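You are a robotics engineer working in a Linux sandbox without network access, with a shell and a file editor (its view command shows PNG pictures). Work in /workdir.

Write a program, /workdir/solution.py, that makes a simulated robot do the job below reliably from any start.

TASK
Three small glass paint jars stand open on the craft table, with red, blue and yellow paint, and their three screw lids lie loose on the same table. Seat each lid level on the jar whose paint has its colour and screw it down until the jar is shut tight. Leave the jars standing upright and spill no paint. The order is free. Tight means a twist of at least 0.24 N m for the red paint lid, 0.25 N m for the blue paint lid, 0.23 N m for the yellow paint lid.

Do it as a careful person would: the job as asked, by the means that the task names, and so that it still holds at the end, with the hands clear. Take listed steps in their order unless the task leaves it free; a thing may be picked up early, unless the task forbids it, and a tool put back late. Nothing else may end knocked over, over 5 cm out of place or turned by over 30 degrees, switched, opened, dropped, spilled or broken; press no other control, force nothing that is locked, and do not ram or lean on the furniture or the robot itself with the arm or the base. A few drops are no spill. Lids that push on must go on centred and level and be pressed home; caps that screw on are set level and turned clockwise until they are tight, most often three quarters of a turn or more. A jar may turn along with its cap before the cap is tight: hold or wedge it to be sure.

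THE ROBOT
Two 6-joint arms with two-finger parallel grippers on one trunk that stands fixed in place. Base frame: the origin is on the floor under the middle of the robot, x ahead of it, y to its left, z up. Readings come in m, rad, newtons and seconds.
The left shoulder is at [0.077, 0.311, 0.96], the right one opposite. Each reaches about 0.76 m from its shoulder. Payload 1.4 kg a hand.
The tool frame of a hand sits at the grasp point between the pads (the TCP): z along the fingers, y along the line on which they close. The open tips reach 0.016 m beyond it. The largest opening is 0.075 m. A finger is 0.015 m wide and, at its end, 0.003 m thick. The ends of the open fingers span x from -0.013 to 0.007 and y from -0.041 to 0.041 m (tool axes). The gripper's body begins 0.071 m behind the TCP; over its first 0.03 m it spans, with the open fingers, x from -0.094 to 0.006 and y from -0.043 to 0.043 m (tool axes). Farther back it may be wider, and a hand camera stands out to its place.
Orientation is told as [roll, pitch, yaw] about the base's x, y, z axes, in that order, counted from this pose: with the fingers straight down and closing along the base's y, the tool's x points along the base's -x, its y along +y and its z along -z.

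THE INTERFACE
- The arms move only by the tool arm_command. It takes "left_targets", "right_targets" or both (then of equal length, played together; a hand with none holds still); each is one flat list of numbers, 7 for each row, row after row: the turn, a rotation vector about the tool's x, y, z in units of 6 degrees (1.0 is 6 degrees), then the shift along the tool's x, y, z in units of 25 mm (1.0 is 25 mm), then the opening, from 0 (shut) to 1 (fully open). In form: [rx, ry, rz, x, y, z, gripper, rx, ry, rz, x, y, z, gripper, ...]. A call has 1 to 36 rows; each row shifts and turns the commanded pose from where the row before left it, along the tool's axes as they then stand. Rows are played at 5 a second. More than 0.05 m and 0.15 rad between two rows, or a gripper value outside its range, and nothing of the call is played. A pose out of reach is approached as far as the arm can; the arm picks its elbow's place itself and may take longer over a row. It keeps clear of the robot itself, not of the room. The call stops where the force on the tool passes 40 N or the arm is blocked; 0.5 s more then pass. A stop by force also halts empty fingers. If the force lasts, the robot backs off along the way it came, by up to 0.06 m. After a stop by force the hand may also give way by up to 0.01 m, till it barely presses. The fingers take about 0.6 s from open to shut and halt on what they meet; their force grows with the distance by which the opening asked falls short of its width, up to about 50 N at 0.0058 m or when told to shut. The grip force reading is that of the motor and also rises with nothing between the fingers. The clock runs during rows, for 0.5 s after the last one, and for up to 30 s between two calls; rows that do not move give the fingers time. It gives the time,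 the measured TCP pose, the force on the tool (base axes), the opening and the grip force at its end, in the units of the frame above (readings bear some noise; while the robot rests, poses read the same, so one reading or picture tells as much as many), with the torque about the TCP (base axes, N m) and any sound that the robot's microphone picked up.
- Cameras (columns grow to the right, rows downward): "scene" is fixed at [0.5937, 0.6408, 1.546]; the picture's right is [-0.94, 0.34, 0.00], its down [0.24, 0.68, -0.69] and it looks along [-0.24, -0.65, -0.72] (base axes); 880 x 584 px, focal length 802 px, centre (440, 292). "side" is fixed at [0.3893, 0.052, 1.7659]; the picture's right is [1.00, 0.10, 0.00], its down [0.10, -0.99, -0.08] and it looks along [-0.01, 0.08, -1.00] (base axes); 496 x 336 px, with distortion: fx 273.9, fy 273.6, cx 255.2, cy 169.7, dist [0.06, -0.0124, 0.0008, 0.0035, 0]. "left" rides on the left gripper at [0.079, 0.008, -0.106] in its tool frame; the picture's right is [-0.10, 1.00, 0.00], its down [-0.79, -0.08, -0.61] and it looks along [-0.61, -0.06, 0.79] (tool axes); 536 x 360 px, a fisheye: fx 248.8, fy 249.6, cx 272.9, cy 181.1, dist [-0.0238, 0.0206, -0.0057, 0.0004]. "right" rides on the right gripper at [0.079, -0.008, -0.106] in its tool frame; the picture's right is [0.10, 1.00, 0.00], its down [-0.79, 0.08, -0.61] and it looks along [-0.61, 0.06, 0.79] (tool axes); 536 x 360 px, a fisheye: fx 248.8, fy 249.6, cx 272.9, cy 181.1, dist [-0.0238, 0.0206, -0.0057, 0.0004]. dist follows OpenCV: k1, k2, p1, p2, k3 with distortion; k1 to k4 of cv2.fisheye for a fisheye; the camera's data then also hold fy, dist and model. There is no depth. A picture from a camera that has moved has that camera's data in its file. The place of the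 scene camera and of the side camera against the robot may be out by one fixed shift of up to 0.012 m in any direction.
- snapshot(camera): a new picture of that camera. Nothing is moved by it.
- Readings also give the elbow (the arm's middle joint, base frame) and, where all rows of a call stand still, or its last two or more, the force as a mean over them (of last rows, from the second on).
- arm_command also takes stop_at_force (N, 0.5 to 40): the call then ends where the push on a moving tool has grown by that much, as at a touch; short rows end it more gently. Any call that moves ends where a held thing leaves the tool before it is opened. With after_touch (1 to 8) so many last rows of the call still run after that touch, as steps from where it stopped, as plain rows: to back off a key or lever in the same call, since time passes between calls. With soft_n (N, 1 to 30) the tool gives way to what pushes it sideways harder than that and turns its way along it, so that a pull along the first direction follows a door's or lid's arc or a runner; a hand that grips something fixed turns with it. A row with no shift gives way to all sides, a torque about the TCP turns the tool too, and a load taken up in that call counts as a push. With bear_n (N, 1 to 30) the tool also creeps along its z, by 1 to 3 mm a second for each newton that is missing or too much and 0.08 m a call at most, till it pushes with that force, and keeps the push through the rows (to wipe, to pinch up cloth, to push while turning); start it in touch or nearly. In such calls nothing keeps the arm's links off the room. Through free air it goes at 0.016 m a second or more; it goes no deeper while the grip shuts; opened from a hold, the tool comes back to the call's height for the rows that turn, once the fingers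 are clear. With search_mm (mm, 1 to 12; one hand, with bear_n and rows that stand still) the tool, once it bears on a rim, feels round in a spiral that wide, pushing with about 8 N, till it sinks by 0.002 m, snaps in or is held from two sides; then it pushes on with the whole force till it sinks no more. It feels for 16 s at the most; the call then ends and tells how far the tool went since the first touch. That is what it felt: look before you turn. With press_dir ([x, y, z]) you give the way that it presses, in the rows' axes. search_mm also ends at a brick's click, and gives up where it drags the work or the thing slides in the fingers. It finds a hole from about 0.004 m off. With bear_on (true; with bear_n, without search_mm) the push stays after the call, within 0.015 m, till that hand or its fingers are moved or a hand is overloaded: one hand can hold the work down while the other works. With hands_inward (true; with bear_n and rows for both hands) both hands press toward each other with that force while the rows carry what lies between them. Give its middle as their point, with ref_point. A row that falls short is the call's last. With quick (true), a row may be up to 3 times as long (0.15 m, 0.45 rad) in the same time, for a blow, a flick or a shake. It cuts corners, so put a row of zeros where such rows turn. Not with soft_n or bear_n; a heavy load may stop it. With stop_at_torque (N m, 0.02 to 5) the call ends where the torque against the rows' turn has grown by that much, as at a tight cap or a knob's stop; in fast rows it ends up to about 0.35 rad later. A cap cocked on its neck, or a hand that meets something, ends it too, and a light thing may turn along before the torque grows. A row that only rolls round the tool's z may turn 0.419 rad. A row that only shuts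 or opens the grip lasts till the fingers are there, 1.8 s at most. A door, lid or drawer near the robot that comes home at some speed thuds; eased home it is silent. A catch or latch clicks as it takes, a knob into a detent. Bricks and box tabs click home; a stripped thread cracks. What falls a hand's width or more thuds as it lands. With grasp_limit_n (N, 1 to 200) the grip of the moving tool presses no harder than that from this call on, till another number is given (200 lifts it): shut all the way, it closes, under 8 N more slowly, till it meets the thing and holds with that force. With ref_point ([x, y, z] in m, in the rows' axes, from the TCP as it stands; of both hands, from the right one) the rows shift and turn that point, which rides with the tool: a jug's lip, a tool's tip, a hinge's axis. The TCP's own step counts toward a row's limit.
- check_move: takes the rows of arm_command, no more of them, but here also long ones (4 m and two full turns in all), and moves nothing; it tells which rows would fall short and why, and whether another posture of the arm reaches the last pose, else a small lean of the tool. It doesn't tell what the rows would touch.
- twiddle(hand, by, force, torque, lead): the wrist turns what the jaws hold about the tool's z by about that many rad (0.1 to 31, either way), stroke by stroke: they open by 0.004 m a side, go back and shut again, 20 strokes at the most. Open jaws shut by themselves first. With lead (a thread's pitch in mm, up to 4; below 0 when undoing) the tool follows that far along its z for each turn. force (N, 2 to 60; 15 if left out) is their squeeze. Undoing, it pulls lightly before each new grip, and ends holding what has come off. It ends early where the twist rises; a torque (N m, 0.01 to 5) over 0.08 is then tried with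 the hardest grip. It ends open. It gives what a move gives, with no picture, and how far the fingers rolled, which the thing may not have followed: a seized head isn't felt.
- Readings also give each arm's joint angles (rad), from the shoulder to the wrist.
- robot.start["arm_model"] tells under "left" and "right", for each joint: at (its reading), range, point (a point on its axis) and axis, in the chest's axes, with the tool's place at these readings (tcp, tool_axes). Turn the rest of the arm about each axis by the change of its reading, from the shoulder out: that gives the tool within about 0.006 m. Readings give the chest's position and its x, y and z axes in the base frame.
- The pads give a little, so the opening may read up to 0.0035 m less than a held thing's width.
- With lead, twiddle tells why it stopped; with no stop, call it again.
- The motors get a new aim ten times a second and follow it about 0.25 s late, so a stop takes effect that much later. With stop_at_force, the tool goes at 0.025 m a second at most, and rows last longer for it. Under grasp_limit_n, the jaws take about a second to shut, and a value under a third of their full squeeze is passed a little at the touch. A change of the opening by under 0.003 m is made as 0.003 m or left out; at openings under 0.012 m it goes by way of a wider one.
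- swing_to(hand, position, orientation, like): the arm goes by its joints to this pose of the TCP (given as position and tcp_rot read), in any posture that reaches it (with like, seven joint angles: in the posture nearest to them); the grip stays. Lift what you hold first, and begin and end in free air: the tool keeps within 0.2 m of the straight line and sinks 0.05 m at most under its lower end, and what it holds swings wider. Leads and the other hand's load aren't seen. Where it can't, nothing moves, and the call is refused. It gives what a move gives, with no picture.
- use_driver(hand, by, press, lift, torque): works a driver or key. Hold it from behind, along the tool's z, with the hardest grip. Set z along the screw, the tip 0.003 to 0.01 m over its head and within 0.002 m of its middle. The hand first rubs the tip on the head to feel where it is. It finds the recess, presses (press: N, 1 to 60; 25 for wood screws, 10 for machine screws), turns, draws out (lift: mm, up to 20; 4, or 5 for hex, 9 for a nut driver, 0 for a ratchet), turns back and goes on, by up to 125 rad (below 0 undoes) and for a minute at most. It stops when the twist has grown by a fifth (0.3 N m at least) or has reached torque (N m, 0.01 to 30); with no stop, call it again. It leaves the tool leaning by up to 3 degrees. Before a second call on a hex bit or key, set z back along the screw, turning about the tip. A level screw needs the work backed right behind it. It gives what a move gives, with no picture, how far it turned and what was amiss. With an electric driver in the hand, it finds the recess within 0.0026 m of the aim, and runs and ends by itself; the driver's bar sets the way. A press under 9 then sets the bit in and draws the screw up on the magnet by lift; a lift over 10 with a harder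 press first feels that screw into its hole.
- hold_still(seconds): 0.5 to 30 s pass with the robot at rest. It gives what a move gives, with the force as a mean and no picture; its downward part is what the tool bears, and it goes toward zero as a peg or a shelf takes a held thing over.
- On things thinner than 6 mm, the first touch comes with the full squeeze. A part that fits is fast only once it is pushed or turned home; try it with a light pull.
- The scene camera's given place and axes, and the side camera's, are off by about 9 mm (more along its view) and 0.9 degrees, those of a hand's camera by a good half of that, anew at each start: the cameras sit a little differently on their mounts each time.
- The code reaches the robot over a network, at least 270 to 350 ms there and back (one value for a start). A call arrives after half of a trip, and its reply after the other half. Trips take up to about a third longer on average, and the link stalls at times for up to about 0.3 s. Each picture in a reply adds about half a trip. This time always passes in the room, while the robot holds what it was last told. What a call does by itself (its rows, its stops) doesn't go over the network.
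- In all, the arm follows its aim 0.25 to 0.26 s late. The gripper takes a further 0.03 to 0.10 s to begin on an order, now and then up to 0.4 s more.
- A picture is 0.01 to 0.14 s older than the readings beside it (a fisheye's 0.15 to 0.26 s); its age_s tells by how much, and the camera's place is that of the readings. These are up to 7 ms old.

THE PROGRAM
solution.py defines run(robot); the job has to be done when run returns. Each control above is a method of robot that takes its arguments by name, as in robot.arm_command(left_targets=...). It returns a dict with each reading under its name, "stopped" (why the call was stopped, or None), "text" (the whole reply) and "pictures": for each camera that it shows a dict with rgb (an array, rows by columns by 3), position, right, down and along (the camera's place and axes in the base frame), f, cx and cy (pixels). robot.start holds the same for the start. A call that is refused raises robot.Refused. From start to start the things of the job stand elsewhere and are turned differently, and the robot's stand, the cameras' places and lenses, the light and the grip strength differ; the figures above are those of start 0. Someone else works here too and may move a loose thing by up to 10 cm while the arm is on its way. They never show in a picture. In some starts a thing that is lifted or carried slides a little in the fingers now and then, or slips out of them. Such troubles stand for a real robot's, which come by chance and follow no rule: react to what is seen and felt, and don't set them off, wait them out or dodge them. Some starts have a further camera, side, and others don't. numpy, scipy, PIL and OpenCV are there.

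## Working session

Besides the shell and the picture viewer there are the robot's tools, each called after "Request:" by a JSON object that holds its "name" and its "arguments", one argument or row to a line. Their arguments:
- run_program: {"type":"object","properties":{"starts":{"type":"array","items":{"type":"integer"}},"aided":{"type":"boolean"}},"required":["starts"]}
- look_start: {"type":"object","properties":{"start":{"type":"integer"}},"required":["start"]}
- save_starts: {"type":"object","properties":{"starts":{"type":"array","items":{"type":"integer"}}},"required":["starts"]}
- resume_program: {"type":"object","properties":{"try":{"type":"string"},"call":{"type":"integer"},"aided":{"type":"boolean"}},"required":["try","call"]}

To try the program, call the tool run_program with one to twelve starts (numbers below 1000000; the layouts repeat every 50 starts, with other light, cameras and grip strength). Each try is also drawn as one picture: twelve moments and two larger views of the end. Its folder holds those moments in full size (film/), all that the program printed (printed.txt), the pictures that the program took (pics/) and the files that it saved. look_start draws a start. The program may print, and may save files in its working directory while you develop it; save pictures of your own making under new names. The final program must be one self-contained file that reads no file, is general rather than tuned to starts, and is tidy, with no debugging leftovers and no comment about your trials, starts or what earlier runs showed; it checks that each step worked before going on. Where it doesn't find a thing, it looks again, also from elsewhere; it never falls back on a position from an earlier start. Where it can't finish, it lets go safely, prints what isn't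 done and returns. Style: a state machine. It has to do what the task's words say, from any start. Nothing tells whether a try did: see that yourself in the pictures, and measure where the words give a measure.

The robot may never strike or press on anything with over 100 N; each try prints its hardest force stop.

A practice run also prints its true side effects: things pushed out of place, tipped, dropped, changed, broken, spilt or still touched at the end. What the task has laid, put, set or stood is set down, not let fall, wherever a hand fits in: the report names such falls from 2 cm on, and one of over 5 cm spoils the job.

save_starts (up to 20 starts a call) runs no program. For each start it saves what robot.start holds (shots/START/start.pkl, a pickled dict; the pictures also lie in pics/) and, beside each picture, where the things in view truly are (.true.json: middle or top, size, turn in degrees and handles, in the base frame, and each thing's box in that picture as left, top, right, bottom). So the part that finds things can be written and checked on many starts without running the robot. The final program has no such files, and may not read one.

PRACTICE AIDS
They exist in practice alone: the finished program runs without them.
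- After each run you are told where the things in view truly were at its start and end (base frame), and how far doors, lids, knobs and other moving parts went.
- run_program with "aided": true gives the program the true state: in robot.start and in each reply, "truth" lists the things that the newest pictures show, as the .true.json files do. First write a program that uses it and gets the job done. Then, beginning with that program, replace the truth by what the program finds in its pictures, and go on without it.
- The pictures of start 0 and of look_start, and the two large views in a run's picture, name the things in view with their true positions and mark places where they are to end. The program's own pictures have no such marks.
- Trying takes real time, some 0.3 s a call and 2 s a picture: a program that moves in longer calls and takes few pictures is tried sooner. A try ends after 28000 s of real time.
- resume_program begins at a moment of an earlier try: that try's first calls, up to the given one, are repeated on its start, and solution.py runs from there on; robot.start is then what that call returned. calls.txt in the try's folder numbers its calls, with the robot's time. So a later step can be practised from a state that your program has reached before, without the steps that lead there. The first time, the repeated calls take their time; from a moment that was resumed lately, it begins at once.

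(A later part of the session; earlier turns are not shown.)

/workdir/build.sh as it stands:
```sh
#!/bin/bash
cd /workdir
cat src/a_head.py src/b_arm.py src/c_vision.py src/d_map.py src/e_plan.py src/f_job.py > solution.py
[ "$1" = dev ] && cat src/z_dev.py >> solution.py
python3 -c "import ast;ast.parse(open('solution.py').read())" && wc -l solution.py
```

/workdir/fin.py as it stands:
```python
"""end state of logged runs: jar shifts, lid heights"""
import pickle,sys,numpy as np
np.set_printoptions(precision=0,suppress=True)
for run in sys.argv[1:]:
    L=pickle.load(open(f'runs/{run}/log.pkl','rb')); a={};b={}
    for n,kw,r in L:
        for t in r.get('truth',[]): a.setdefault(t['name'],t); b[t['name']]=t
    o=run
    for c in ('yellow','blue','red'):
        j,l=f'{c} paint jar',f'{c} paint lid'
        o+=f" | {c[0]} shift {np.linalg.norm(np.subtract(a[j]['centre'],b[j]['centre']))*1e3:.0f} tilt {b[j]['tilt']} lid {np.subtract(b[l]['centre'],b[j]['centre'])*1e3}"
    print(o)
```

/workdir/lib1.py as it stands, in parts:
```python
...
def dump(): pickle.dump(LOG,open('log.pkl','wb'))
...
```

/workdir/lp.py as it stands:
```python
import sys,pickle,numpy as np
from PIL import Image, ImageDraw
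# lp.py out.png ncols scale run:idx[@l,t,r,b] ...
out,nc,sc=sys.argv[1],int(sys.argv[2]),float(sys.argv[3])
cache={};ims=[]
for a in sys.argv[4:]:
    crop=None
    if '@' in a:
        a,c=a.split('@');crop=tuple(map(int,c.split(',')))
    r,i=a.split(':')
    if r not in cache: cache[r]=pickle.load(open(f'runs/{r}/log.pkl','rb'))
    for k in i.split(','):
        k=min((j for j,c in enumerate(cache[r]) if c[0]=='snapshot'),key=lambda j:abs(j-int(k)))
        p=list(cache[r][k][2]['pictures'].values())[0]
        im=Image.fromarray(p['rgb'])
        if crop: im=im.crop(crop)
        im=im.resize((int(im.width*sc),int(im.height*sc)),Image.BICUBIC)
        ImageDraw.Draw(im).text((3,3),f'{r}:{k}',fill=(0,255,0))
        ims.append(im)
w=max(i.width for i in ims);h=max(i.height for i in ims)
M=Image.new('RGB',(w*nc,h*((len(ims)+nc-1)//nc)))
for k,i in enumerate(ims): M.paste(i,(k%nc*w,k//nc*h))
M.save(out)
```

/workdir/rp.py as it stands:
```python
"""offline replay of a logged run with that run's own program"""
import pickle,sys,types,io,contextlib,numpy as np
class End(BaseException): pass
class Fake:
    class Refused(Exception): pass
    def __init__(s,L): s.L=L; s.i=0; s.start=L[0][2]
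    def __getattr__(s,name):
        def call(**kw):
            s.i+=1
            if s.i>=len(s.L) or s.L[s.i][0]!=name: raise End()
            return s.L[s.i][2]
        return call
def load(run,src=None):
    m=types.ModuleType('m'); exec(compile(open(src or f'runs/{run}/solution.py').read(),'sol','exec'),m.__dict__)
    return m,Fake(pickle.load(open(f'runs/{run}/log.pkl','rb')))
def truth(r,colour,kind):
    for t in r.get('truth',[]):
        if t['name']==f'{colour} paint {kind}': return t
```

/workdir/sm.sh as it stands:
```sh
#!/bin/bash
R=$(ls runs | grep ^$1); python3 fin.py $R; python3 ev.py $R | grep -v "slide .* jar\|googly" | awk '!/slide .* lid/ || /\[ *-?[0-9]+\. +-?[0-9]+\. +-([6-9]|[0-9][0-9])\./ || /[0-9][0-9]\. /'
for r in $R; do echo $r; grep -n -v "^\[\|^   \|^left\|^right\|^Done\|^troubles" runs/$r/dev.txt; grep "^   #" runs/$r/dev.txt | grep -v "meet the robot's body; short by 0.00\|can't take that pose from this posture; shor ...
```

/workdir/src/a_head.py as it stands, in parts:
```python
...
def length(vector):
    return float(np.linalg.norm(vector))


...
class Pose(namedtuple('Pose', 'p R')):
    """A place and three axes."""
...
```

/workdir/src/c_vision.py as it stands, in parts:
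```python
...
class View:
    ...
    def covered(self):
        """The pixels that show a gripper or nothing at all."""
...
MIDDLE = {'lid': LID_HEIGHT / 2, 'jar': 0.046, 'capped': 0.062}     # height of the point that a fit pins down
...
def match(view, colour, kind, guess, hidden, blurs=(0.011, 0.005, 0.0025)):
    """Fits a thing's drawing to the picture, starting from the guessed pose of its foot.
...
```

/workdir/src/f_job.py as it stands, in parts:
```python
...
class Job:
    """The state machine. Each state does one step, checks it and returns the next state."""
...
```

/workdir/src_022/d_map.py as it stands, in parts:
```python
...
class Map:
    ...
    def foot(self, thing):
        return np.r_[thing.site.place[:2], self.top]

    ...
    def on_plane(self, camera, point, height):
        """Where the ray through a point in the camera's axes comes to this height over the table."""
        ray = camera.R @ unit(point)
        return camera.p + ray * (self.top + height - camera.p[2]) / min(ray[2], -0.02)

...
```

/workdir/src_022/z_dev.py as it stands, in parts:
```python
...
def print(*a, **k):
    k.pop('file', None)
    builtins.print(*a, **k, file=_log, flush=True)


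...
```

Request:
{"name": "run_program", "arguments": {
  "starts": [31,32,33,34,35,36,37,38,39,51,52,54],
  "aided": true
}}

```text
start 31: the program ran to its end; ended at 686 s after 333 calls; force stops 0; side effects: none; picture: runs/024_start31/film.png
truly, at the start (base frame, m): red paint jar middle [0.448, 0.095, 0.794], turned 81.0 degrees; blue paint jar middle [0.525, -0.119, 0.794], turned -111.0 degrees; yellow paint jar middle [0.434, -0.063, 0.794], turned 168.0 degrees; red paint lid middle [0.47, 0.17, 0.767], turned -90.0 degrees; blue paint lid middle [0.46, 0.02, 0.767], turned -90.0 degrees; yellow paint lid middle [0.51, -0.21, 0.767], turned -90.0 degrees
truly, at the end (base frame, m): red paint jar middle [0.449, 0.097, 0.794], turned 80.0 degrees; blue paint jar middle [0.53, -0.108, 0.794], turned -97.0 degrees; yellow paint jar middle [0.436, -0.067, 0.794], turned 167.0 degrees; red paint lid middle [0.449, 0.097, 0.824], turned -9.0 degrees; yellow paint lid middle [0.436, -0.067, 0.824], turned 95.0 degrees
truly, parts that move: stapler top turns from -9 (shut) to -140 (open) degrees: -8.9 at the start, -8.9 to -8.9 on the way, -8.9 at the end; staple magazine turns from -7 (shut) to 2 (open) degrees: -6.6 at the start, -6.6 to -6.6 on the way, -6.6 at the end
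tight 3 troubles {}

start 32: the program ran to its end; ended at 654 s after 331 calls; force stops 0; side effects: none; picture: runs/024_start32/film.png
truly, at the start (base frame, m): red paint jar middle [0.499, 0.121, 0.794], turned -76.0 degrees; blue paint jar middle [0.509, -0.153, 0.794], turned -148.0 degrees; yellow paint jar middle [0.372, -0.176, 0.794], turned -117.0 degrees; yellow paint lid middle [0.46, -0.26, 0.767], turned -90.0 degrees; blue paint lid middle [0.41, -0.03, 0.767], turned -90.0 degrees; red paint lid middle [0.42, 0.12, 0.767], turned -90.0 degrees; small paper ring middle [0.691, -0.117, 0.781], its own corners [[0.697, -0.145, 0.762], [0.684, -0.143, 0.76], [0.689, -0.089, 0.76], [0.702, -0.09, 0.762]], 34% lying open
truly, at the end (base frame, m): red paint jar middle [0.492, 0.123, 0.794], turned -76.0 degrees; blue paint jar middle [0.512, -0.165, 0.794], turned -150.0 degrees; yellow paint jar middle [0.373, -0.175, 0.794], turned -117.0 degrees; yellow paint lid middle [0.373, -0.175, 0.824], turned 31.0 degrees; blue paint lid middle [0.512, -0.165, 0.824], turned -16.0 degrees; paper beak middle [0.585, -0.515, 0.761], its own corners [[0.574, -0.501, 0.761], [0.581, -0.532, 0.761], [0.596, -0.529, 0.761], [0.589, -0.498, 0.761]], 100% lying open; red paint lid middle [0.492, 0.123, 0.824], turned 4.0 degrees
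truly, parts that move: stapler top turns from -9 (shut) to -140 (open) degrees: -8.9 at the start, -8.9 to -8.9 on the way, -8.9 at the end
tight 3 troubles {}

start 33: the program ran to its end; ended at 676 s after 340 calls; force stops 0; side effects: none; picture: runs/024_start33/film.png
truly, at the start (base frame, m): red paint jar middle [0.468, 0.146, 0.794], turned 66.0 degrees; blue paint jar middle [0.552, 0.054, 0.794], turned -22.0 degrees; yellow paint jar middle [0.401, -0.031, 0.794], turned -99.0 degrees; red paint lid middle [0.47, 0.22, 0.767], turned -90.0 degrees; blue paint lid middle [0.46, 0.07, 0.767], turned -90.0 degrees; yellow paint lid middle [0.51, -0.16, 0.767], turned -90.0 degrees
truly, at the end (base frame, m): red paint jar middle [0.47, 0.145, 0.794], turned 65.0 degrees; blue paint jar middle [0.556, 0.055, 0.794], turned -24.0 degrees; yellow paint jar middle [0.403, -0.031, 0.794], turned -100.0 degrees; red paint lid middle [0.47, 0.145, 0.824], turned -11.0 degrees; paper beak middle [0.635, -0.415, 0.761], its own corners [[0.624, -0.401, 0.761], [0.631, -0.432, 0.761], [0.646, -0.429, 0.761], [0.639, -0.398, 0.761]], 100% lying open
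truly, parts that move: stapler top turns from -9 (shut) to -140 (open) degrees: -8.9 at the start, -8.9 to -8.9 on the way, -8.9 at the end; staple magazine turns from -7 (shut) to 2 (open) degrees: -6.6 at the start, -6.6 to -6.6 on the way, -6.6 at the end
tight 3 troubles {}

start 34: the program ran to its end; ended at 680 s after 341 calls; force stops 0; side effects: none; picture: runs/024_start34/film.png
truly, at the start (base frame, m): red paint jar middle [0.57, 0.127, 0.794], turned -43.0 degrees; blue paint jar middle [0.531, -0.004, 0.794], turned 125.0 degrees; yellow paint jar middle [0.358, 0.109, 0.794], turned 61.0 degrees; red paint lid middle [0.47, 0.22, 0.767], turned -90.0 degrees; blue paint lid middle [0.46, 0.07, 0.767], turned -90.0 degrees; yellow paint lid middle [0.51, -0.16, 0.767], turned -90.0 degrees
truly, at the end (base frame, m): red paint jar middle [0.571, 0.125, 0.794], turned -43.0 degrees; blue paint jar middle [0.535, 0.007, 0.794], turned 126.0 degrees; yellow paint jar middle [0.362, 0.108, 0.794], turned 59.0 degrees; yellow paint lid middle [0.362, 0.108, 0.824], turned 35.0 degrees; paper beak middle [0.635, -0.415, 0.761], its own corners [[0.624, -0.401, 0.761], [0.631, -0.432, 0.761], [0.646, -0.429, 0.761], [0.639, -0.398, 0.761]], 100% lying open
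truly, parts that move: stapler top turns from -9 (shut) to -140 (open) degrees: -8.9 at the start, -8.9 to -8.9 on the way, -8.9 at the end; staple magazine turns from -7 (shut) to 2 (open) degrees: -6.6 at the start, -6.6 to -6.6 on the way, -6.6 at the end
tight 3 troubles {}

start 35: the program ran to its end; ended at 656 s after 332 calls; force stops 0; side effects: none; picture: runs/024_start35/film.png
truly, at the start (base frame, m): red paint jar middle [0.471, 0.048, 0.794], turned 78.0 degrees; blue paint jar middle [0.575, -0.068, 0.794], turned -50.0 degrees; yellow paint jar middle [0.357, -0.102, 0.794], turned 20.0 degrees; red paint lid middle [0.47, 0.12, 0.767], turned -90.0 degrees; blue paint lid middle [0.46, -0.03, 0.767], turned -90.0 degrees; yellow paint lid middle [0.51, -0.26, 0.767], turned -90.0 degrees
truly, at the end (base frame, m): red paint jar middle [0.477, 0.049, 0.794], turned 75.0 degrees; blue paint jar middle [0.576, -0.067, 0.794], turned -51.0 degrees; yellow paint jar middle [0.36, -0.103, 0.794], turned 19.0 degrees; yellow paint lid middle [0.36, -0.103, 0.824], turned 29.0 degrees
truly, parts that move: stapler top turns from -9 (shut) to -140 (open) degrees: -8.9 at the start, -8.9 to -8.9 on the way, -8.9 at the end
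tight 3 troubles {}

start 36: the program ran to its end; ended at 653 s after 331 calls; force stops 0; side effects: none; picture: runs/024_start36/film.png
truly, at the start (base frame, m): red paint jar middle [0.479, 0.042, 0.794], turned 177.0 degrees; blue paint jar middle [0.555, -0.081, 0.794], turned -39.0 degrees; yellow paint jar middle [0.435, -0.133, 0.794], turned -164.0 degrees; blue paint lid middle [0.46, -0.03, 0.767], turned -90.0 degrees; yellow paint lid middle [0.51, -0.26, 0.767], turned -90.0 degrees; red paint lid middle [0.47, 0.12, 0.767], turned -90.0 degrees
truly, at the end (base frame, m): red paint jar middle [0.462, 0.059, 0.794], turned 159.0 degrees; blue paint jar middle [0.557, -0.083, 0.794], turned -43.0 degrees; yellow paint jar middle [0.437, -0.139, 0.794], turned -166.0 degrees; yellow paint lid middle [0.437, -0.139, 0.824], turned 18.0 degrees
truly, parts that move: stapler top turns from -9 (shut) to -140 (open) degrees: -8.9 at the start, -8.9 to -8.9 on the way, -8.9 at the end; staple magazine turns from -7 (shut) to 2 (open) degrees: -6.6 at the start, -6.6 to -6.6 on the way, -6.6 at the end
tight 3 troubles {}

start 37: the program ran to its end; ended at 682 s after 337 calls; force stops 0; side effects: none; picture: runs/024_start37/film.png
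truly, at the start (base frame, m): red paint jar middle [0.543, 0.162, 0.794], turned -36.0 degrees; blue paint jar middle [0.532, 0.034, 0.794], turned 80.0 degrees; yellow paint jar middle [0.383, 0.003, 0.794], turned 125.0 degrees; blue paint lid middle [0.46, -0.03, 0.767], turned -90.0 degrees; yellow paint lid middle [0.51, -0.26, 0.767], turned -90.0 degrees; red paint lid middle [0.47, 0.12, 0.767], turned -90.0 degrees
truly, at the end (base frame, m): red paint jar middle [0.537, 0.167, 0.794], turned -45.0 degrees; blue paint jar middle [0.536, 0.031, 0.794], turned 67.0 degrees; yellow paint jar middle [0.387, 0.002, 0.794], turned 124.0 degrees; red paint lid middle [0.537, 0.167, 0.824], turned 30.0 degrees
truly, parts that move: stapler top turns from -9 (shut) to -140 (open) degrees: -8.9 at the start, -8.9 to -8.9 on the way, -8.9 at the end
tight 3 troubles {}

start 38: the program ran to its end; ended at 649 s after 336 calls; force stops 0; side effects: none; picture: runs/024_start38/film.png
truly, at the start (base frame, m): red paint jar middle [0.557, 0.143, 0.794], turned 162.0 degrees; blue paint jar middle [0.51, -0.056, 0.794], turned 152.0 degrees; yellow paint jar middle [0.386, -0.017, 0.794], turned -8.0 degrees; blue paint lid middle [0.46, 0.02, 0.767], turned -90.0 degrees; yellow paint lid middle [0.51, -0.21, 0.767], turned -90.0 degrees; red paint lid middle [0.47, 0.17, 0.767], turned -90.0 degrees
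truly, at the end (base frame, m): red paint jar middle [0.551, 0.14, 0.794], turned 155.0 degrees; blue paint jar middle [0.514, -0.055, 0.794], turned 156.0 degrees; yellow paint jar middle [0.388, -0.021, 0.794], turned -4.0 degrees; red paint lid middle [0.551, 0.14, 0.824], turned -6.0 degrees; paper beak middle [0.635, -0.465, 0.761], its own corners [[0.624, -0.451, 0.761], [0.631, -0.482, 0.761], [0.646, -0.479, 0.761], [0.639, -0.448, 0.761]], 100% lying open
truly, parts that move: stapler top turns from -9 (shut) to -140 (open) degrees: -8.9 at the start, -8.9 to -8.9 on the way, -8.9 at the end
tight 3 troubles {}

start 39: the program ran to its end; ended at 680 s after 349 calls; force stops 0; side effects: none; picture: runs/024_start39/film.png
truly, at the start (base frame, m): red paint jar middle [0.603, 0.167, 0.794], turned 179.0 degrees; blue paint jar middle [0.602, -0.124, 0.794], turned -94.0 degrees; yellow paint jar middle [0.522, -0.107, 0.794], turned 65.0 degrees; blue paint lid middle [0.51, 0.02, 0.767], turned -90.0 degrees; yellow paint lid middle [0.56, -0.21, 0.767], turned -90.0 degrees; red paint lid middle [0.52, 0.17, 0.767], turned -90.0 degrees
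truly, at the end (base frame, m): red paint jar middle [0.595, 0.168, 0.794], turned 179.0 degrees; blue paint jar middle [0.591, -0.119, 0.794], turned -88.0 degrees; yellow paint jar middle [0.51, -0.106, 0.794], turned 63.0 degrees; yellow paint lid middle [0.51, -0.106, 0.824], turned 102.0 degrees
truly, parts that move: stapler top turns from -9 (shut) to -140 (open) degrees: -8.9 at the start, -8.9 to -8.9 on the way, -8.9 at the end
tight 3 troubles {'yellow': 2}

start 51: the program ran to its end; ended at 638 s after 334 calls; force stops 0; side effects: none; picture: runs/024_start51/film.png
truly, at the start (base frame, m): red paint jar middle [0.494, 0.091, 0.794], turned -89.0 degrees; blue paint jar middle [0.469, -0.138, 0.794], turned -14.0 degrees; yellow paint jar middle [0.383, -0.226, 0.794], turned -4.0 degrees; yellow paint lid middle [0.46, -0.26, 0.767], turned -90.0 degrees; blue paint lid middle [0.41, -0.03, 0.767], turned -90.0 degrees; red paint lid middle [0.42, 0.12, 0.767], turned -90.0 degrees; small paper ring middle [0.691, -0.117, 0.781], its own corners [[0.697, -0.145, 0.762], [0.684, -0.143, 0.76], [0.689, -0.089, 0.76], [0.702, -0.09, 0.762]], 34% lying open; paper beak middle [0.585, -0.515, 0.761], its own corners [[0.574, -0.501, 0.761], [0.581, -0.532, 0.761], [0.596, -0.529, 0.761], [0.589, -0.498, 0.761]], 100% lying open
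truly, at the end (base frame, m): red paint jar middle [0.486, 0.096, 0.794], turned -105.0 degrees; blue paint jar middle [0.47, -0.142, 0.794], turned -21.0 degrees; yellow paint jar middle [0.384, -0.228, 0.794], turned -4.0 degrees; yellow paint lid middle [0.384, -0.228, 0.824], turned 5.0 degrees; blue paint lid middle [0.47, -0.142, 0.824], turned -19.0 degrees; paper beak middle [0.585, -0.515, 0.761], its own corners [[0.574, -0.501, 0.761], [0.581, -0.532, 0.761], [0.596, -0.529, 0.761], [0.589, -0.498, 0.761]], 100% lying open; red paint lid middle [0.486, 0.096, 0.824], turned -13.0 degrees
truly, parts that move: stapler top turns from -9 (shut) to -140 (open) degrees: -8.9 at the start, -8.9 to -8.9 on the way, -8.9 at the end; staple magazine turns from -7 (shut) to 2 (open) degrees: -6.6 at the start, -6.6 to -6.6 on the way, -6.6 at the end
tight 3 troubles {}

start 52: the program ran to its end; ended at 685 s after 342 calls; force stops 0; side effects: none; picture: runs/024_start52/film.png
truly, at the start (base frame, m): red paint jar middle [0.515, 0.202, 0.794], turned 137.0 degrees; blue paint jar middle [0.474, 0.033, 0.794], turned 91.0 degrees; yellow paint jar middle [0.407, -0.115, 0.794], turned -173.0 degrees; yellow paint lid middle [0.46, -0.21, 0.767], turned -90.0 degrees; blue paint lid middle [0.41, 0.02, 0.767], turned -90.0 degrees; red paint lid middle [0.42, 0.17, 0.767], turned -90.0 degrees; small paper ring middle [0.691, -0.067, 0.781], its own corners [[0.697, -0.095, 0.762], [0.684, -0.093, 0.76], [0.689, -0.039, 0.76], [0.702, -0.04, 0.762]], 34% lying open
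truly, at the end (base frame, m): red paint jar middle [0.515, 0.203, 0.794], turned 137.0 degrees; blue paint jar middle [0.467, 0.042, 0.794], turned 92.0 degrees; yellow paint jar middle [0.41, -0.118, 0.794], turned -175.0 degrees; red paint lid middle [0.515, 0.203, 0.824], turned -21.0 degrees; yellow paint lid middle [0.41, -0.118, 0.824], turned 15.0 degrees; paper beak middle [0.585, -0.465, 0.761], its own corners [[0.574, -0.451, 0.761], [0.581, -0.482, 0.761], [0.596, -0.479, 0.761], [0.589, -0.448, 0.761]], 100% lying open; paper tail middle [0.59, -0.55, 0.761], its own corners [[0.581, -0.521, 0.761], [0.577, -0.569, 0.762], [0.583, -0.572, 0.762], [0.618, -0.538, 0.761]], 100% lying open
truly, parts that move: stapler top turns from -9 (shut) to -140 (open) degrees: -8.9 at the start, -8.9 to -8.9 on the way, -8.9 at the end; staple magazine turns from -7 (shut) to 2 (open) degrees: -6.6 at the start, -6.6 to -6.6 on the way, -6.6 at the end
tight 3 troubles {}

start 54: the program ran to its end; ended at 683 s after 341 calls; force stops 0; side effects: none; picture: runs/024_start54/film.png
truly, at the start (base frame, m): red paint jar middle [0.498, 0.172, 0.794], turned 124.0 degrees; blue paint jar middle [0.484, -0.123, 0.794], turned 47.0 degrees; yellow paint jar middle [0.319, -0.113, 0.794], turned 55.0 degrees; yellow paint lid middle [0.46, -0.21, 0.767], turned -90.0 degrees; blue paint lid middle [0.41, 0.02, 0.767], turned -90.0 degrees; red paint lid middle [0.42, 0.17, 0.767], turned -90.0 degrees
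truly, at the end (base frame, m): red paint jar middle [0.499, 0.173, 0.794], turned 124.0 degrees; blue paint jar middle [0.485, -0.121, 0.794], turned 48.0 degrees; yellow paint jar middle [0.32, -0.114, 0.794], turned 55.0 degrees; yellow paint lid middle [0.321, -0.114, 0.824], turned 98.0 degrees; red paint lid middle [0.499, 0.173, 0.824], turned -12.0 degrees; paper beak middle [0.585, -0.465, 0.761], its own corners [[0.574, -0.451, 0.761], [0.581, -0.482, 0.761], [0.596, -0.479, 0.761], [0.589, -0.448, 0.761]], 100% lying open; blue paint lid middle [0.485, -0.121, 0.824], turned -19.0 degrees; paper tail middle [0.59, -0.55, 0.761], its own corners [[0.581, -0.521, 0.761], [0.577, -0.569, 0.762], [0.583, -0.572, 0.762], [0.618, -0.538, 0.761]], 100% lying open
truly, parts that move: stapler top turns from -9 (shut) to -140 (open) degrees: -8.9 at the start, -8.9 to -8.9 on the way, -8.9 at the end; staple magazine turns from -7 (shut) to 2 (open) degrees: -6.6 at the start, -6.6 to -6.6 on the way, -6.6 at the end
tight 3 troubles {}
```

```bash
cd /workdir && ./sm.sh 024; sed -n 1,40p runs/024_start39/dev.txt | cut -c1-250
```

```text
024_start31 | y shift 4 tilt 0 lid [ 0.  0. 30.] | b shift 12 tilt 0 lid [ 0.  0. 30.] | r shift 2 tilt 0 lid [ 0.  0. 30.]
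024_start32 | y shift 1 tilt 0 lid [ 0.  0. 30.] | b shift 12 tilt 0 lid [ 0.  0. 30.] | r shift 7 tilt 0 lid [ 0.  0. 30.]
024_start33 | y shift 2 tilt 0 lid [ 0.  0. 30.] | b shift 4 tilt 0 lid [ 0.  0. 30.] | r shift 2 tilt 0 lid [ 0.  0. 30.]
024_start34 | y shift 4 tilt 0 lid [ 0.  0. 30.] | b shift 12 tilt 0 lid [ 0.  0. 30.] | r shift 2 tilt 0 lid [ 0.  0. 30.]
024_start35 | y shift 3 tilt 0 lid [ 0.  0. 30.] | b shift 1 tilt 0 lid [ 0.  0. 30.] | r shift 6 tilt 0 lid [ 0.  0. 30.]
024_start36 | y shift 6 tilt 0 lid [ 0.  0. 30.] | b shift 3 tilt 0 lid [ 0.  0. 30.] | r shift 24 tilt 0 lid [ 0.  0. 30.]
024_start37 | y shift 4 tilt 0 lid [ 0.  0. 30.] | b shift 5 tilt 0 lid [ 0.  0. 30.] | r shift 8 tilt 0 lid [ 0.  0. 30.]
024_start38 | y shift 4 tilt 0 lid [ 0.  0. 30.] | b shift 4 tilt 0 lid [ 0.  0. 30.] | r shift 7 tilt 0 lid [ 0.  0. 30.]
024_start39 | y shift 12 tilt 0 lid [ 0.  0. 30.] | b shift 12 tilt 0 lid [ 0.  0. 30.] | r shift 8 tilt 0 lid [ 0.  0. 30.]
024_start51 | y shift 2 tilt 0 lid [ 0.  0. 30.] | b shift 4 tilt 0 lid [ 0.  0. 30.] | r shift 9 tilt 0 lid [ 0.  0. 30.]
024_start52 | y shift 4 tilt 0 lid [ 0.  0. 30.] | b shift 11 tilt 0 lid [ 0.  0. 30.] | r shift 1 tilt 0 lid [ 0.  0. 30.]
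024_start54 | y shift 1 tilt 0 lid [ 1.  0. 30.] | b shift 2 tilt 0 lid [ 0.  0. 30.] | r shift 1 tilt 0 lid [ 0.  0. 30.]
== 024_start31
== 024_start32
== 024_start33
== 024_start34
== 024_start35
== 024_start36
== 024_start37
== 024_start38
== 024_start39
  #57 slide yellow paint lid [-24.  -8.  -3.] w0.0426 z0.87 t22
== 024_start51
== 024_start52

== 024_start54

024_start31
024_start32
024_start33
024_start34
024_start35
024_start36
024_start37
024_start38
024_start39
8:fetch_lid: the yellow lid is no longer where it was
12:fetch_lid: the yellow lid is no longer where it was
024_start51
024_start52
024_start54
[0s #0] survey None
[33s #19] bring_jar yellow
[33s #19] move_jar yellow
   look#22 r top 759.3 edge 360 | yl [-15.6 -10.2  -1.2] m0.04 v1.0 s1.00 | yj [-14.   -7.7  -1.6] m0.08 v1.0 s1.00 | Tjar [ 522. -107.  794.] y65.0 t0 | Tlid [ 560. -210.  767.] y-90.0 t0
   look#33 r top 760.7 edge 360 | yl [-15.3 -10.4   1.2] m0.04 v0.7 s0.99 | yj [-17.5  -5.9   0.7] m0.08 v1.0 s1.00 | Tjar [ 426. -146.  794.] y66.0 t0 | Tlid [ 560. -210.  767.] y-90.0 t0
[65s #33] fetch_lid yellow
   look#35 r top 760.8 edge 356 | yl [  4.9 -16.9   0.8] m0.03 v1.0 s1.03 | yj  | Tjar [ 426. -146.  794.] y66.0 t0 | Tlid [ 560. -210.  767.] y-90.0 t0
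fetch_lid: the yellow lid is no longer where it was
[71s #35] recover yellow
[74s #37] fetch_lid yellow
   look#39 r top 760.6 edge 357 | yl [-11.8  -9.9   0.8] m0.05 v1.0 s1.04 | yj  | Tjar [ 426. -146.  794.] y66.0 t0 | Tlid [ 560. -210.  767.] y-90.0 t0
fetch_lid: the yellow lid is no longer where it was
[79s #39] recover yellow
[82s #41] fetch_lid yellow
   look#43 r top 757.8 edge 357 | yl [-15.8 -15.6  -1.2] m0.03 v1.0 s1.00 | yj [-15.5 -11.   -2.9] m0.17 v0.7 s1.07 | Tjar [ 426. -146.  794.] y66.0 t0 | Tlid [ 560. -210.  767.] y-90.0 t0
   look#46 r top 760.2 edge 357 | yl [-19.6 -14.7   0.6] m0.03 v1.0 s1.01 | yj [-18.   -9.1   0.6] m0.08 v0.7 s1.09 | Tjar [ 426. -146.  794.] y66.0 t0 | Tlid [ 560. -210.  767.] y-90.0 t0
[104s #55] seat_lid yellow
   look#58 r top 760.8 edge 357 | yj [-18.7  -6.5   1.5] m0.09 v0.9 s1.01 | Tjar [ 426. -146.  794.] y66.0 t0 | Tlid [ 416. -154.  870.] y13.0 t22
   look#68 r top 760.8 edge 357 | yc [-17.9  -7.1   0.9] m0.06 v1.0 s1.02 | Tjar [ 427. -146.  794.] y66.0 t0 | Tlid [ 427. -146.  827.] y14.0 t0
[127s #68] hold_jar yellow
   look#71 l top 762.6 edge 353 | yc [-18.3  -6.6   3.1] m0.10 v0.9 s0.94 | Tjar [ 427. -146.  794.] y66.0 t0 | Tlid [ 427. -146.  827.] y14.0 t0
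[147s #75] screw_lid yellow
   look#77 r top 762.3 edge 353 | yc [-21.2  -7.2   2. ] m0.04 v1.0 s1.02 | Tjar [ 429. -144.  794.] y65.0 t0 | Tlid [ 429. -144.  827.] y13.0 t0
   stroke#84 turned 52 [0.09, 0.06] False (-38.0, 1, 0.827) (65.0, 1)
   stroke#89 turned 104 [0.05, 0.09] False (-89.0, 1, 0.826) (65.0, 1)
   stroke#94 turned 156 [0.14, 0.16] False (-140.0, 1, 0.826) (65.0, 1)
   stroke#100 turned 208 [0.09, 0.06, 0.07] False (169.0, 1, 0.825) (65.0, 1)
   stroke#105 turned 260 [0.08, 0.33] False (119.0, 1, 0.824) (65.0, 1)
   stroke#111 turned 278 [0.35, 0.46, 0.49] True (104.0, 1, 0.824) (64.0, 1)
   stroke#116 turned 290 [0.47, 0.72] True (102.0, 2, 0.825) (64.0, 2)
[221s #116] release_jar yellow
   look#121 l top 761.3 edge 353 | yc [-20.2  -6.    0.7] m0.11 v0.9 s0.91 | Tjar [ 428. -147.  794.] y63.0 t0 | Tlid [ 428. -147.  824.] y101.0 t0
[231s #121] return_jar yellow
[231s #121] move_jar yellow
   look#124 r top 761.3 edge 351 | yc [-20.   -7.1   0.7] m0.06 v1.0 s1.00 | Tjar [ 428. -147.  794.] y63.0 t0 | Tlid [ 428. -147.  824.] y101.0 t0
   look#134 r top 761.3 edge 351 | yc [-17.8  -8.7   1.7] m0.04 v1.0 s1.00 | Tjar [ 510. -106.  794.] y63.0 t0 | Tlid [ 510. -106.  824.] y102.0 t0
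[258s #134] bring_jar blue
[258s #134] move_jar blue
   look#136 r top 761.7 edge 352 | bl [-15.7  -9.2   0.2] m0.04 v1.0 s1.01 | bj [-19.7 -14.    0.4] m0.10 v1.0 s1.01 | Tjar [ 602. -124.  794.] y-94.0 t0 | Tlid [510.  20. 767.] y-90.0 t0
   look#152 r top 761.2 edge 352 | bl [-15.6  -7.9   1.6] m0.05 v0.9 s1.02 | bj [-14.5  -3.5   1.3] m0.09 v1.0 s1.03 | Tjar [425. 123. 794.] y-61.0 t0 | Tlid [510.  20. 767.] y-90.0 t0
```

```bash
cd /workdir && python3 - <<'E'
import pickle,numpy as np
np.set_printoptions(precision=3,suppress=True,linewidth=200)
L=pickle.load(open('runs/024_start39/log.pkl','rb'))
for i in range(31,48):
    n,kw,r=L[i]
    if n=='snapshot':
        p=r['pictures']['right']; print(i,n,np.array(p['position']),np.array(p['along']),p.get('age_s'))
    else:
        print(i,n,list(kw)[0],len(list(kw.values())[0])//7,r['time_s'],np.array(r['right_position']),np.array(r['right_tcp_rot']),np.array(r['right_joint angles']),np.array(r['right_force']))
E
python3 lp.py /tmp/o.png 2 1 024_start39:35,39,43,46
```

```text
31 arm_command right_targets 1 63.5 [ 0.43  -0.129  0.803] [ 0.049 -0.333 -0.11 ] [0.431 0.559 0.    1.838 0.433 1.698 0.513] [-1.  -0.1  1.1]
32 arm_command right_targets 5 65.3 [ 0.431 -0.13   0.879] [ 0.047 -0.342 -0.106] [0.433 0.426 0.    1.705 0.689 1.702 0.51 ] [-0.1 -0.2 -2.9]
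33 snapshot [ 0.32  -0.131  0.952] [ 0.843  0.007 -0.538] 0.225
34 arm_command right_targets 13 70.8 [ 0.563 -0.2    0.871] [ 0.087 -0.123 -1.129] [0.143 1.012 0.    0.742 1.267 1.662 1.262] [-1.5 -0.2 -1.2]
35 snapshot [ 0.508 -0.125  0.965] [ 0.414 -0.58  -0.702] 0.238
36 arm_command left_targets 1 72.7 [ 0.567 -0.2    0.875] [ 0.106 -0.129 -1.133] [0.143 1.012 0.    0.726 1.264 1.662 1.264] [-5.8 -0.1 -1. ]
37 arm_command right_targets 1 73.8 [ 0.564 -0.2    0.876] [ 0.096 -0.126 -1.131] [0.143 1.012 0.    0.724 1.276 1.662 1.264] [-4.3 -1.4 -1.1]
38 arm_command right_targets 14 79.0 [ 0.587 -0.206  0.889] [ 0.033 -0.361 -0.11 ] [0.176 0.979 0.    0.747 1.058 1.639 0.267] [7.3 0.5 1.2]
39 snapshot [ 0.474 -0.205  0.959] [ 0.853 -0.008 -0.522] 0.234
40 arm_command left_targets 1 80.7 [ 0.585 -0.206  0.886] [ 0.032 -0.356 -0.108] [0.176 0.979 0.    0.756 1.056 1.639 0.267] [6.2 0.9 1.1]
41 arm_command right_targets 1 81.9 [ 0.587 -0.205  0.89 ] [ 0.035 -0.367 -0.11 ] [0.178 0.974 0.    0.749 1.058 1.639 0.267] [-12.3  -2.7  -3.2]
42 arm_command right_targets 17 87.5 [ 0.572 -0.197  0.88 ] [ 0.12  -0.107 -1.391] [0.147 0.995 0.    0.744 1.278 1.674 1.525] [-7.1 -0.3 -0.6]
43 snapshot [ 0.536 -0.112  0.975] [ 0.275 -0.651 -0.708] 0.237
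44 arm_command right_targets 4 89.9 [ 0.569 -0.203  0.817] [ 0.115 -0.112 -1.407] [0.14  1.    0.    0.984 1.038 1.679 1.532] [12.2  2.9 -1.1]
45 snapshot [ 0.534 -0.117  0.91 ] [ 0.255 -0.66  -0.707] 0.24
46 snapshot [ 0.534 -0.117  0.91 ] [ 0.255 -0.66  -0.707] 0.237
47 arm_command right_targets 1 92.1 [ 0.567 -0.2    0.812] [ 0.133 -0.107 -1.403] [0.143 0.974 0.    1.054 0.977 1.672 1.531] [ 8.2  1.  -0.8]
```

View /tmp/o.png

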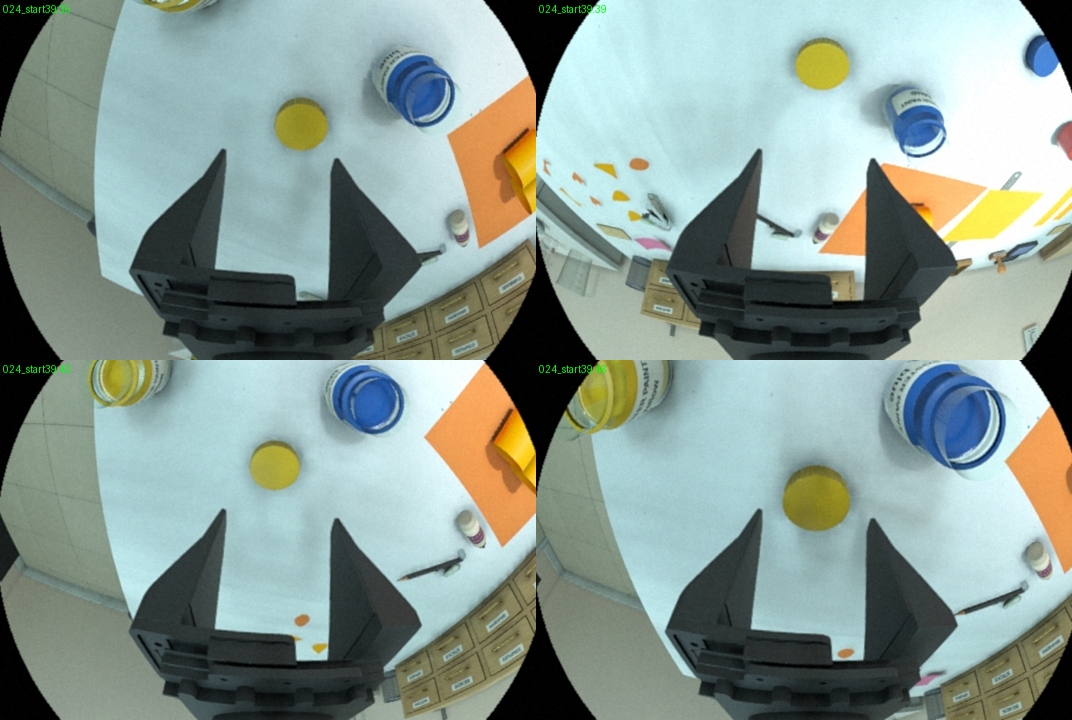

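```bash
cd /workdir && cat > q11.py <<'E'
from rp import *
import builtins
run=sys.argv[1]; idx=list(map(int,sys.argv[2:]))
m,f=load(run); job=m.Job(f); m.print=lambda *a,**k:None
np.set_printoptions(precision=1,suppress=True,linewidth=200)
take=job.map.take_in
def take_in(view):
    if f.i in idx:
        M=job.map; cam=view.camera; o=f'#{f.i} motors {np.degrees(view.motors)}'
        for t in M.things:
            if not t.site: continue
            g=m.match(view,t.colour,t.kind,m.Pose(M.foot(t),np.eye(3)),view.covered(),(0.03,0.02,0.011,0.005,0.0025))
            if g and g.shown>0.5: o+=f'\n    {t}: off {(M.on_plane(cam,g.point,m.MIDDLE[t.kind])[:2]-M.foot(t)[:2])*1e3} m{g.misfit:.2f} s{g.size:.2f} dist {m.length(g.point)*1e3:.0f}'
        builtins.print(o, '\n    err',np.degrees(view.arm.error))
    take(view)
    if f.i in idx: builtins.print('    after',np.degrees(view.arm.error))
    if f.i>=max(idx): raise End()
job.map.take_in=take_in
try: job.run()
except End: pass
E
python3 q11.py 024_start39 22 33 35 39 43 46; tail -4 runs/024_start39/dev.txt; python3 - <<'E'
import pickle,glob,numpy as np
# force readings at free-air rest against elbow angle
rows=[]
for run in sorted(glob.glob('runs/02[34]*')):
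    L=pickle.load(open(f'{run}/log.pkl','rb'))
    for i,(n,kw,r) in enumerate(L[:-2]):
        if n=='arm_command' and L[i+1][0]=='snapshot':
            h=L[i+1][1]['camera']; k=1
            while L[i+k][0]=='snapshot': k+=1
            rows.append((r[h+'_joint angles'][3],np.linalg.norm(r[h+'_force']),k-1))
rows=np.array(rows)
for a,b in ((0,0.8),(0.8,0.9),(0.9,1.0),(1.0,1.2),(1.2,1.5),(1.5,3)):
    s=rows[(rows[:,0]>=a)&(rows[:,0]<b)]; print(a,b,len(s),np.percentile(s[:,1],[50,90,100]).round(1),'retakes',(s[:,2]>1).mean().round(2))
E
```

```text
#22 motors [24.  52.  52.4 58.1 97.2 29.5]
    the yellow lid: off [-3.6  1. ] m0.04 s1.00 dist 258
    the blue lid: off [-3.5 -0.7] m0.04 s0.99 dist 245
    the red lid: off [-3.5 -2.6] m0.07 s0.98 dist 358
    the yellow jar: off [-5.5  1.1] m0.08 s1.00 dist 181
    the blue jar: off [-4.4  0.4] m0.11 s0.98 dist 241
    the red jar: off [-3.7 -1.8] m0.13 s0.98 dist 371 
    err [-1.3 -0.   0.4  4.4 -0.6 -0.2  0.1  0.1  0.5]
    after [-1.8 -0.2  0.2  5.5 -0.8 -0.4  0.1  0.   0.5]
#33 motors [24.7 24.4 97.7 39.5 97.5 29.1]
    the yellow lid: off [2.  0.3] m0.04 s0.99 dist 319
    the blue lid: off [-0.6  2.9] m0.07 s0.99 dist 320
    the red lid: off [-1.   4.5] m0.09 s0.98 dist 434
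    the yellow jar: off [-1.  0.] m0.08 s1.00 dist 185
    the blue jar: off [0.2 1. ] m0.10 s0.97 dist 333
    the red jar: off [2.5 7.5] m0.17 s0.97 dist 469 
    err [-1.8 -0.2  0.2  5.5 -0.8 -0.4  0.1  0.   0.5]
    after [-2.  -0.1 -0.1  5.9 -0.9 -0.4  0.1  0.   0.6]
#35 motors [ 8.3 58.2 42.3 72.6 95.3 72.3]
    the yellow lid: off [20.6 -6. ] m0.03 s1.03 dist 213
    the blue jar: off [25.6  0. ] m0.09 s1.03 dist 181 
    err [-2.  -0.1 -0.1  5.9 -0.9 -0.4  0.1  0.   0.6]
    after [-1.9 -0.1 -0.1  5.9 -0.9 -0.4  0.1  0.   0.6]
#39 motors [10.1 56.2 42.6 60.7 93.9 15.3]
    the yellow lid: off [-16.7   7.6] m0.05 s1.04 dist 215
    the blue lid: off [2.6 0.5] m0.05 s0.98 dist 317
    the blue jar: off [-22.9   1.6] m0.09 s1.06 dist 225 
    err [-1.9 -0.1 -0.1  5.9 -0.9 -0.4  0.1  0.   0.6]
    after [-2.  -0.2 -0.1  5.9 -0.9 -0.6  0.1  0.   0.6]
#43 motors [ 8.4 57.2 42.1 73.4 95.9 87.4]
    the yellow lid: off [-0.1 -4.4] m0.03 s1.00 dist 227
    the yellow jar: off [ 6.9 -1.9] m0.17 s1.07 dist 192
    the blue jar: off [ 1.4 -4. ] m0.10 s1.02 dist 178 
    err [-2.  -0.2 -0.1  5.9 -0.9 -0.6  0.1  0.   0.6]
    after [-2.3 -0.2 -0.1  6.3 -1.1 -0.8  0.1  0.   0.5]
#46 motors [ 8.  57.4 56.6 59.6 96.3 87.8]
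    the yellow lid: off [-4.  -2.9] m0.03 s1.01 dist 168
    the yellow jar: off [-1.7 -0.4] m0.09 s1.10 dist 138
    the blue jar: off [-3.  -2.5] m0.10 s1.04 dist 121 
    err [-2.3 -0.2 -0.1  6.3 -1.1 -0.8  0.1  0.   0.5]
    after [-2.2 -0.3 -0.5  6.8 -1.1 -0.7  0.1  0.   0.7]
Done: the red jar is shut tight.
right [-2.5 -0.4 -0.6  7.3 -1.  -0.6  0.1  0.   0.6] [ 0.4 -3.4 -1.9]
left [ 1.  -1.3  0.9  0.6 -1.4  0.4  0.1 -0.   0.7] [ 1.9 -3.8 -6.5]
troubles {'yellow': 2} cpu 46
0 0.8 58 [ 7.9 12.2 15. ] retakes 0.09
0.8 0.9 36 [ 6.1  8.7 14.2] retakes 0.03
0.9 1.0 59 [ 6.4 12.1 15. ] retakes 0.05
1.0 1.2 111 [ 5.7  9.2 13.1] retakes 0.05
1.2 1.5 202 [ 4.8  7.3 12.6] retakes 0.02
1.5 3 515 [ 3.4  5.5 10.7] retakes 0.01
```

```bash
cd /workdir && python3 - <<'E'
import pickle,numpy as np
np.set_printoptions(precision=2,suppress=True,linewidth=200)
L=pickle.load(open('runs/024_start39/log.pkl','rb'))
rows=L[34][1]['right_targets']; print(np.reshape(rows,(-1,7)))
R=np.reshape(rows,(-1,7))
open('solution.py','w').write(f'''
import numpy as np,pickle
from scipy.spatial.transform import Rotation as Ro
ROWS={rows}
def run(robot):
    R=np.reshape(ROWS,(-1,7)); B=[]
    for r in R[::-1]:
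        M=Ro.from_rotvec(r[:3]*np.radians(6)).as_matrix()
        B.append(np.r_[-r[:3],-M.T@r[3:6],r[6]])
    log=[]
    for k in range(3):
        for rows in (R,np.array(B)):
            r=robot.arm_command(right_targets=[float(x) for x in rows.ravel()]); log.append(('c',r))
            for i in range(5): log.append(('s',robot.snapshot(camera='right')))
    pickle.dump(log,open('x.pkl','wb'))
''')
E
sed -n 30,38p runs/024_start39/calls.txt | cut -c1-150
```

```text
[[-0.01 -0.02  0.01 -0.02  0.    0.01  0.85]
 [ 0.2   0.31  0.91 -0.46 -0.09  0.4   0.85]
 [ 0.14  0.12  0.87 -0.59  0.    0.13  0.85]
 [ 0.14  0.12  0.88 -0.58  0.02  0.14  0.85]
 [ 0.15  0.11  0.88 -0.57  0.03  0.14  0.85]
 [ 0.15  0.1   0.88 -0.56  0.04  0.15  0.85]
 [ 0.16  0.09  0.88 -0.55  0.05  0.16  0.85]
 [ 0.16  0.08  0.88 -0.54  0.05  0.16  0.85]
 [ 0.16  0.08  0.88 -0.53  0.06  0.17  0.85]
 [ 0.17  0.07  0.88 -0.53  0.06  0.18  0.85]
 [ 0.17  0.06  0.89 -0.52  0.06  0.18  0.85]
 [ 0.17  0.05  0.89 -0.52  0.06  0.19  0.85]
 [ 0.    0.    0.    0.    0.    0.    0.85]]
30 62.2 s arm_command
31 63.5 s arm_command
32 65.3 s arm_command
33 65.6 s snapshot
34 70.8 s arm_command
35 71.2 s snapshot
36 72.7 s arm_command
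37 73.8 s arm_command
38 79.0 s arm_command
```

Request:
{"name": "resume_program", "arguments": {
  "try": "024_start39",
  "call": 33,
  "aided": true
}}

```text
start 39: the program ran to its end; ended at 101 s after 36 calls; force stops 0; side effects: none; picture: runs/025_start39/film.png
truly, at the start (base frame, m): red paint jar middle [0.603, 0.167, 0.794], turned 179.0 degrees; blue paint jar middle [0.602, -0.124, 0.794], turned -94.0 degrees; yellow paint jar middle [0.522, -0.107, 0.794], turned 65.0 degrees; blue paint lid middle [0.51, 0.02, 0.767], turned -90.0 degrees; yellow paint lid middle [0.56, -0.21, 0.767], turned -90.0 degrees; red paint lid middle [0.52, 0.17, 0.767], turned -90.0 degrees
truly, at the end (base frame, m): red paint jar middle [0.603, 0.167, 0.794], turned 179.0 degrees; blue paint jar middle [0.602, -0.124, 0.794], turned -94.0 degrees; yellow paint jar middle [0.426, -0.146, 0.794], turned 66.0 degrees; yellow paint lid middle [0.56, -0.21, 0.767], turned -90.0 degrees; blue paint lid middle [0.51, 0.02, 0.767], turned -90.0 degrees; red paint lid middle [0.52, 0.17, 0.767], turned -90.0 degrees; small paper ring middle [0.791, -0.067, 0.781], its own corners [[0.797, -0.095, 0.762], [0.784, -0.093, 0.76], [0.789, -0.039, 0.76], [0.802, -0.04, 0.762]], 34% lying open; glue bottle middle [0.836, -0.199, 0.772], turned -107.0 degrees; paper beak middle [0.685, -0.465, 0.761], its own corners [[0.674, -0.451, 0.761], [0.681, -0.482, 0.761], [0.696, -0.479, 0.761], [0.689, -0.448, 0.761]], 100% lying open; large paper ring middle [0.844, -0.07, 0.786], its own corners [[0.849, -0.099, 0.762], [0.836, -0.098, 0.76], [0.842, -0.041, 0.76], [0.856, -0.043, 0.762]], 33% lying open; pencil middle [0.829, -0.288, 0.764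], turned 128.0 degrees; orange paper sheet middle [0.85, -0.067, 0.76], its own corners [[0.738, 0.071, 0.76], [0.687, -0.132, 0.76], [0.962, -0.206, 0.76], [1.011, 0.001, 0.76]], 100% lying open
truly, parts that move: stapler top turns from -9 (shut) to -140 (open) degrees: -8.9 at the start, -8.9 to -8.9 on the way, -8.9 at the end
```

```bash
cd /workdir && ./build.sh dev && cat > q12.py <<'E'
import pickle,numpy as np,cv2,sys
np.set_printoptions(precision=4,suppress=True,linewidth=200)
L=pickle.load(open(f'runs/{sys.argv[1]}/x.pkl','rb'))
for n,r in L:
    if n=='c': print('call',r['time_s'],np.array(r['right_position']),np.array(r['right_joint angles']),np.array(r['right_force']))
    else:
        p=r['pictures']['right']; h=cv2.cvtColor(p['rgb'],cv2.COLOR_RGB2HSV); m=((abs(h[...,0].astype(int)-26)<7)&(h[...,1]>120)).astype(np.uint8)
        k,lab,st,c=cv2.connectedComponentsWithStats(m); i=1+np.argmin(np.linalg.norm(c[1:]-[290,130],axis=1)+1e3*(st[1:,4]<400))
        print('    ',np.array(p['position']),np.array(p['along']),p.get('age_s'),c[i].round(1),st[i,4])
E
python3 q12.py 025_start39
```

```text
1568 solution.py
call 69.2 [ 0.5666 -0.1994  0.8767] [0.145 1.002 0.    0.742 1.255 1.662 1.262] [-13.7  -1.9  -2.4]
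     [ 0.5093 -0.1244  0.9694] [ 0.4282 -0.5771 -0.6953] 0.24 [293.3 117.8] 1898
     [ 0.5106 -0.124   0.9712] [ 0.4349 -0.5766 -0.6917] 0.23 [281.3 108.3] 1783
     [ 0.5106 -0.124   0.9713] [ 0.4347 -0.5767 -0.6917] 0.214 [278.9 106.3] 1759
     [ 0.5106 -0.124   0.9713] [ 0.4347 -0.5767 -0.6917] 0.241 [278.9 106.4] 1753
     [ 0.5106 -0.124   0.9713] [ 0.4348 -0.5767 -0.6917] 0.235 [278.9 106.1] 1772
call 75.0 [ 0.4344 -0.127   0.8861] [0.431 0.424 0.    1.684 0.702 1.696 0.515] [ 6.4  1.8 -0.7]
     [ 0.322  -0.1289  0.9569] [ 0.8455  0.0076 -0.5339] 0.216 [276.3 103.9] 1022
     [ 0.322  -0.1289  0.9569] [ 0.8455  0.0076 -0.534 ] 0.243 [276.3  92.1] 2133
     [ 0.322  -0.1289  0.9569] [ 0.8455  0.0076 -0.534 ] 0.224 [276.4 103.9] 1007
     [ 0.3219 -0.1289  0.9569] [ 0.8455  0.0076 -0.534 ] 0.218 [276.3  92.3] 2139
     [ 0.3219 -0.1289  0.9568] [ 0.8454  0.0077 -0.5341] 0.222 [276.3 104. ] 1000
call 80.8 [ 0.5636 -0.1993  0.8758] [0.147 0.995 0.    0.754 1.255 1.663 1.26 ] [-11.3  -1.7  -2.4]
     [ 0.5082 -0.1239  0.9702] [ 0.4294 -0.5774 -0.6944] 0.216 [293.8 117.9] 1879
     [ 0.5092 -0.1238  0.9718] [ 0.4347 -0.5766 -0.6918] 0.22 [280.3 107. ] 1752
     [ 0.5091 -0.1238  0.9718] [ 0.4345 -0.5766 -0.6919] 0.224 [280.1 106.9] 1744
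     [ 0.5091 -0.1238  0.9718] [ 0.4345 -0.5766 -0.6918] 0.238 [280.1 106.8] 1754
     [ 0.5092 -0.1238  0.9718] [ 0.4346 -0.5766 -0.6918] 0.232 [280.1 106.9] 1747
call 86.6 [ 0.4344 -0.1265  0.8857] [0.431 0.424 0.    1.684 0.7   1.696 0.52 ] [7.1 2.7 0.7]
     [ 0.3223 -0.1282  0.9568] [ 0.8463  0.0066 -0.5328] 0.226 [274.2  90.4] 2196
     [ 0.3223 -0.1282  0.9567] [ 0.8462  0.0067 -0.5328] 0.23 [275.4  91.2] 2147
     [ 0.3223 -0.1282  0.9567] [ 0.8462  0.0067 -0.5329] 0.22 [275.3  91.4] 2141
     [ 0.3222 -0.1282  0.9567] [ 0.8462  0.0067 -0.5329] 0.224 [275.4 103. ] 1015
     [ 0.3222 -0.1282  0.9567] [ 0.8461  0.0067 -0.533 ] 0.238 [275.4 103. ] 1020
call 92.4 [ 0.5646 -0.1995  0.8743] [0.145 1.002 0.    0.749 1.255 1.662 1.262] [-10.6  -1.1  -1.1]
     [ 0.509  -0.124   0.9682] [ 0.4253 -0.5777 -0.6968] 0.233 [296.6 121.1] 1911
     [ 0.51   -0.1239  0.9698] [ 0.4311 -0.577  -0.6938] 0.216 [282.8 109.6] 1807
     [ 0.51   -0.1239  0.9699] [ 0.4306 -0.577  -0.694 ] 0.244 [280.5 107.6] 1780
     [ 0.51   -0.1239  0.9699] [ 0.4307 -0.577  -0.694 ] 0.227 [280.5 107.6] 1782
     [ 0.51   -0.124   0.9699] [ 0.4307 -0.577  -0.694 ] 0.241 [280.5 107.5] 1792
call 98.2 [ 0.4345 -0.1265  0.8863] [0.431 0.424 0.    1.682 0.702 1.696 0.52 ] [ 6.3  3.1 -0.1]
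     [ 0.3224 -0.1283  0.9573] [ 0.8456  0.0059 -0.5338] 0.222 [275.   90.2] 2120
     [ 0.3223 -0.1283  0.9573] [ 0.8455  0.0059 -0.5339] 0.213 [275.5  91.7] 2126
     [ 0.3223 -0.1283  0.9573] [ 0.8455  0.0059 -0.5339] 0.24 [275.5  91.7] 2127
     [ 0.3223 -0.1283  0.9572] [ 0.8455  0.0059 -0.534 ] 0.244 [275.5  91.7] 2134
     [ 0.3223 -0.1283  0.9572] [ 0.8454  0.0059 -0.534 ] 0.218 [275.7 103.4] 1019
```

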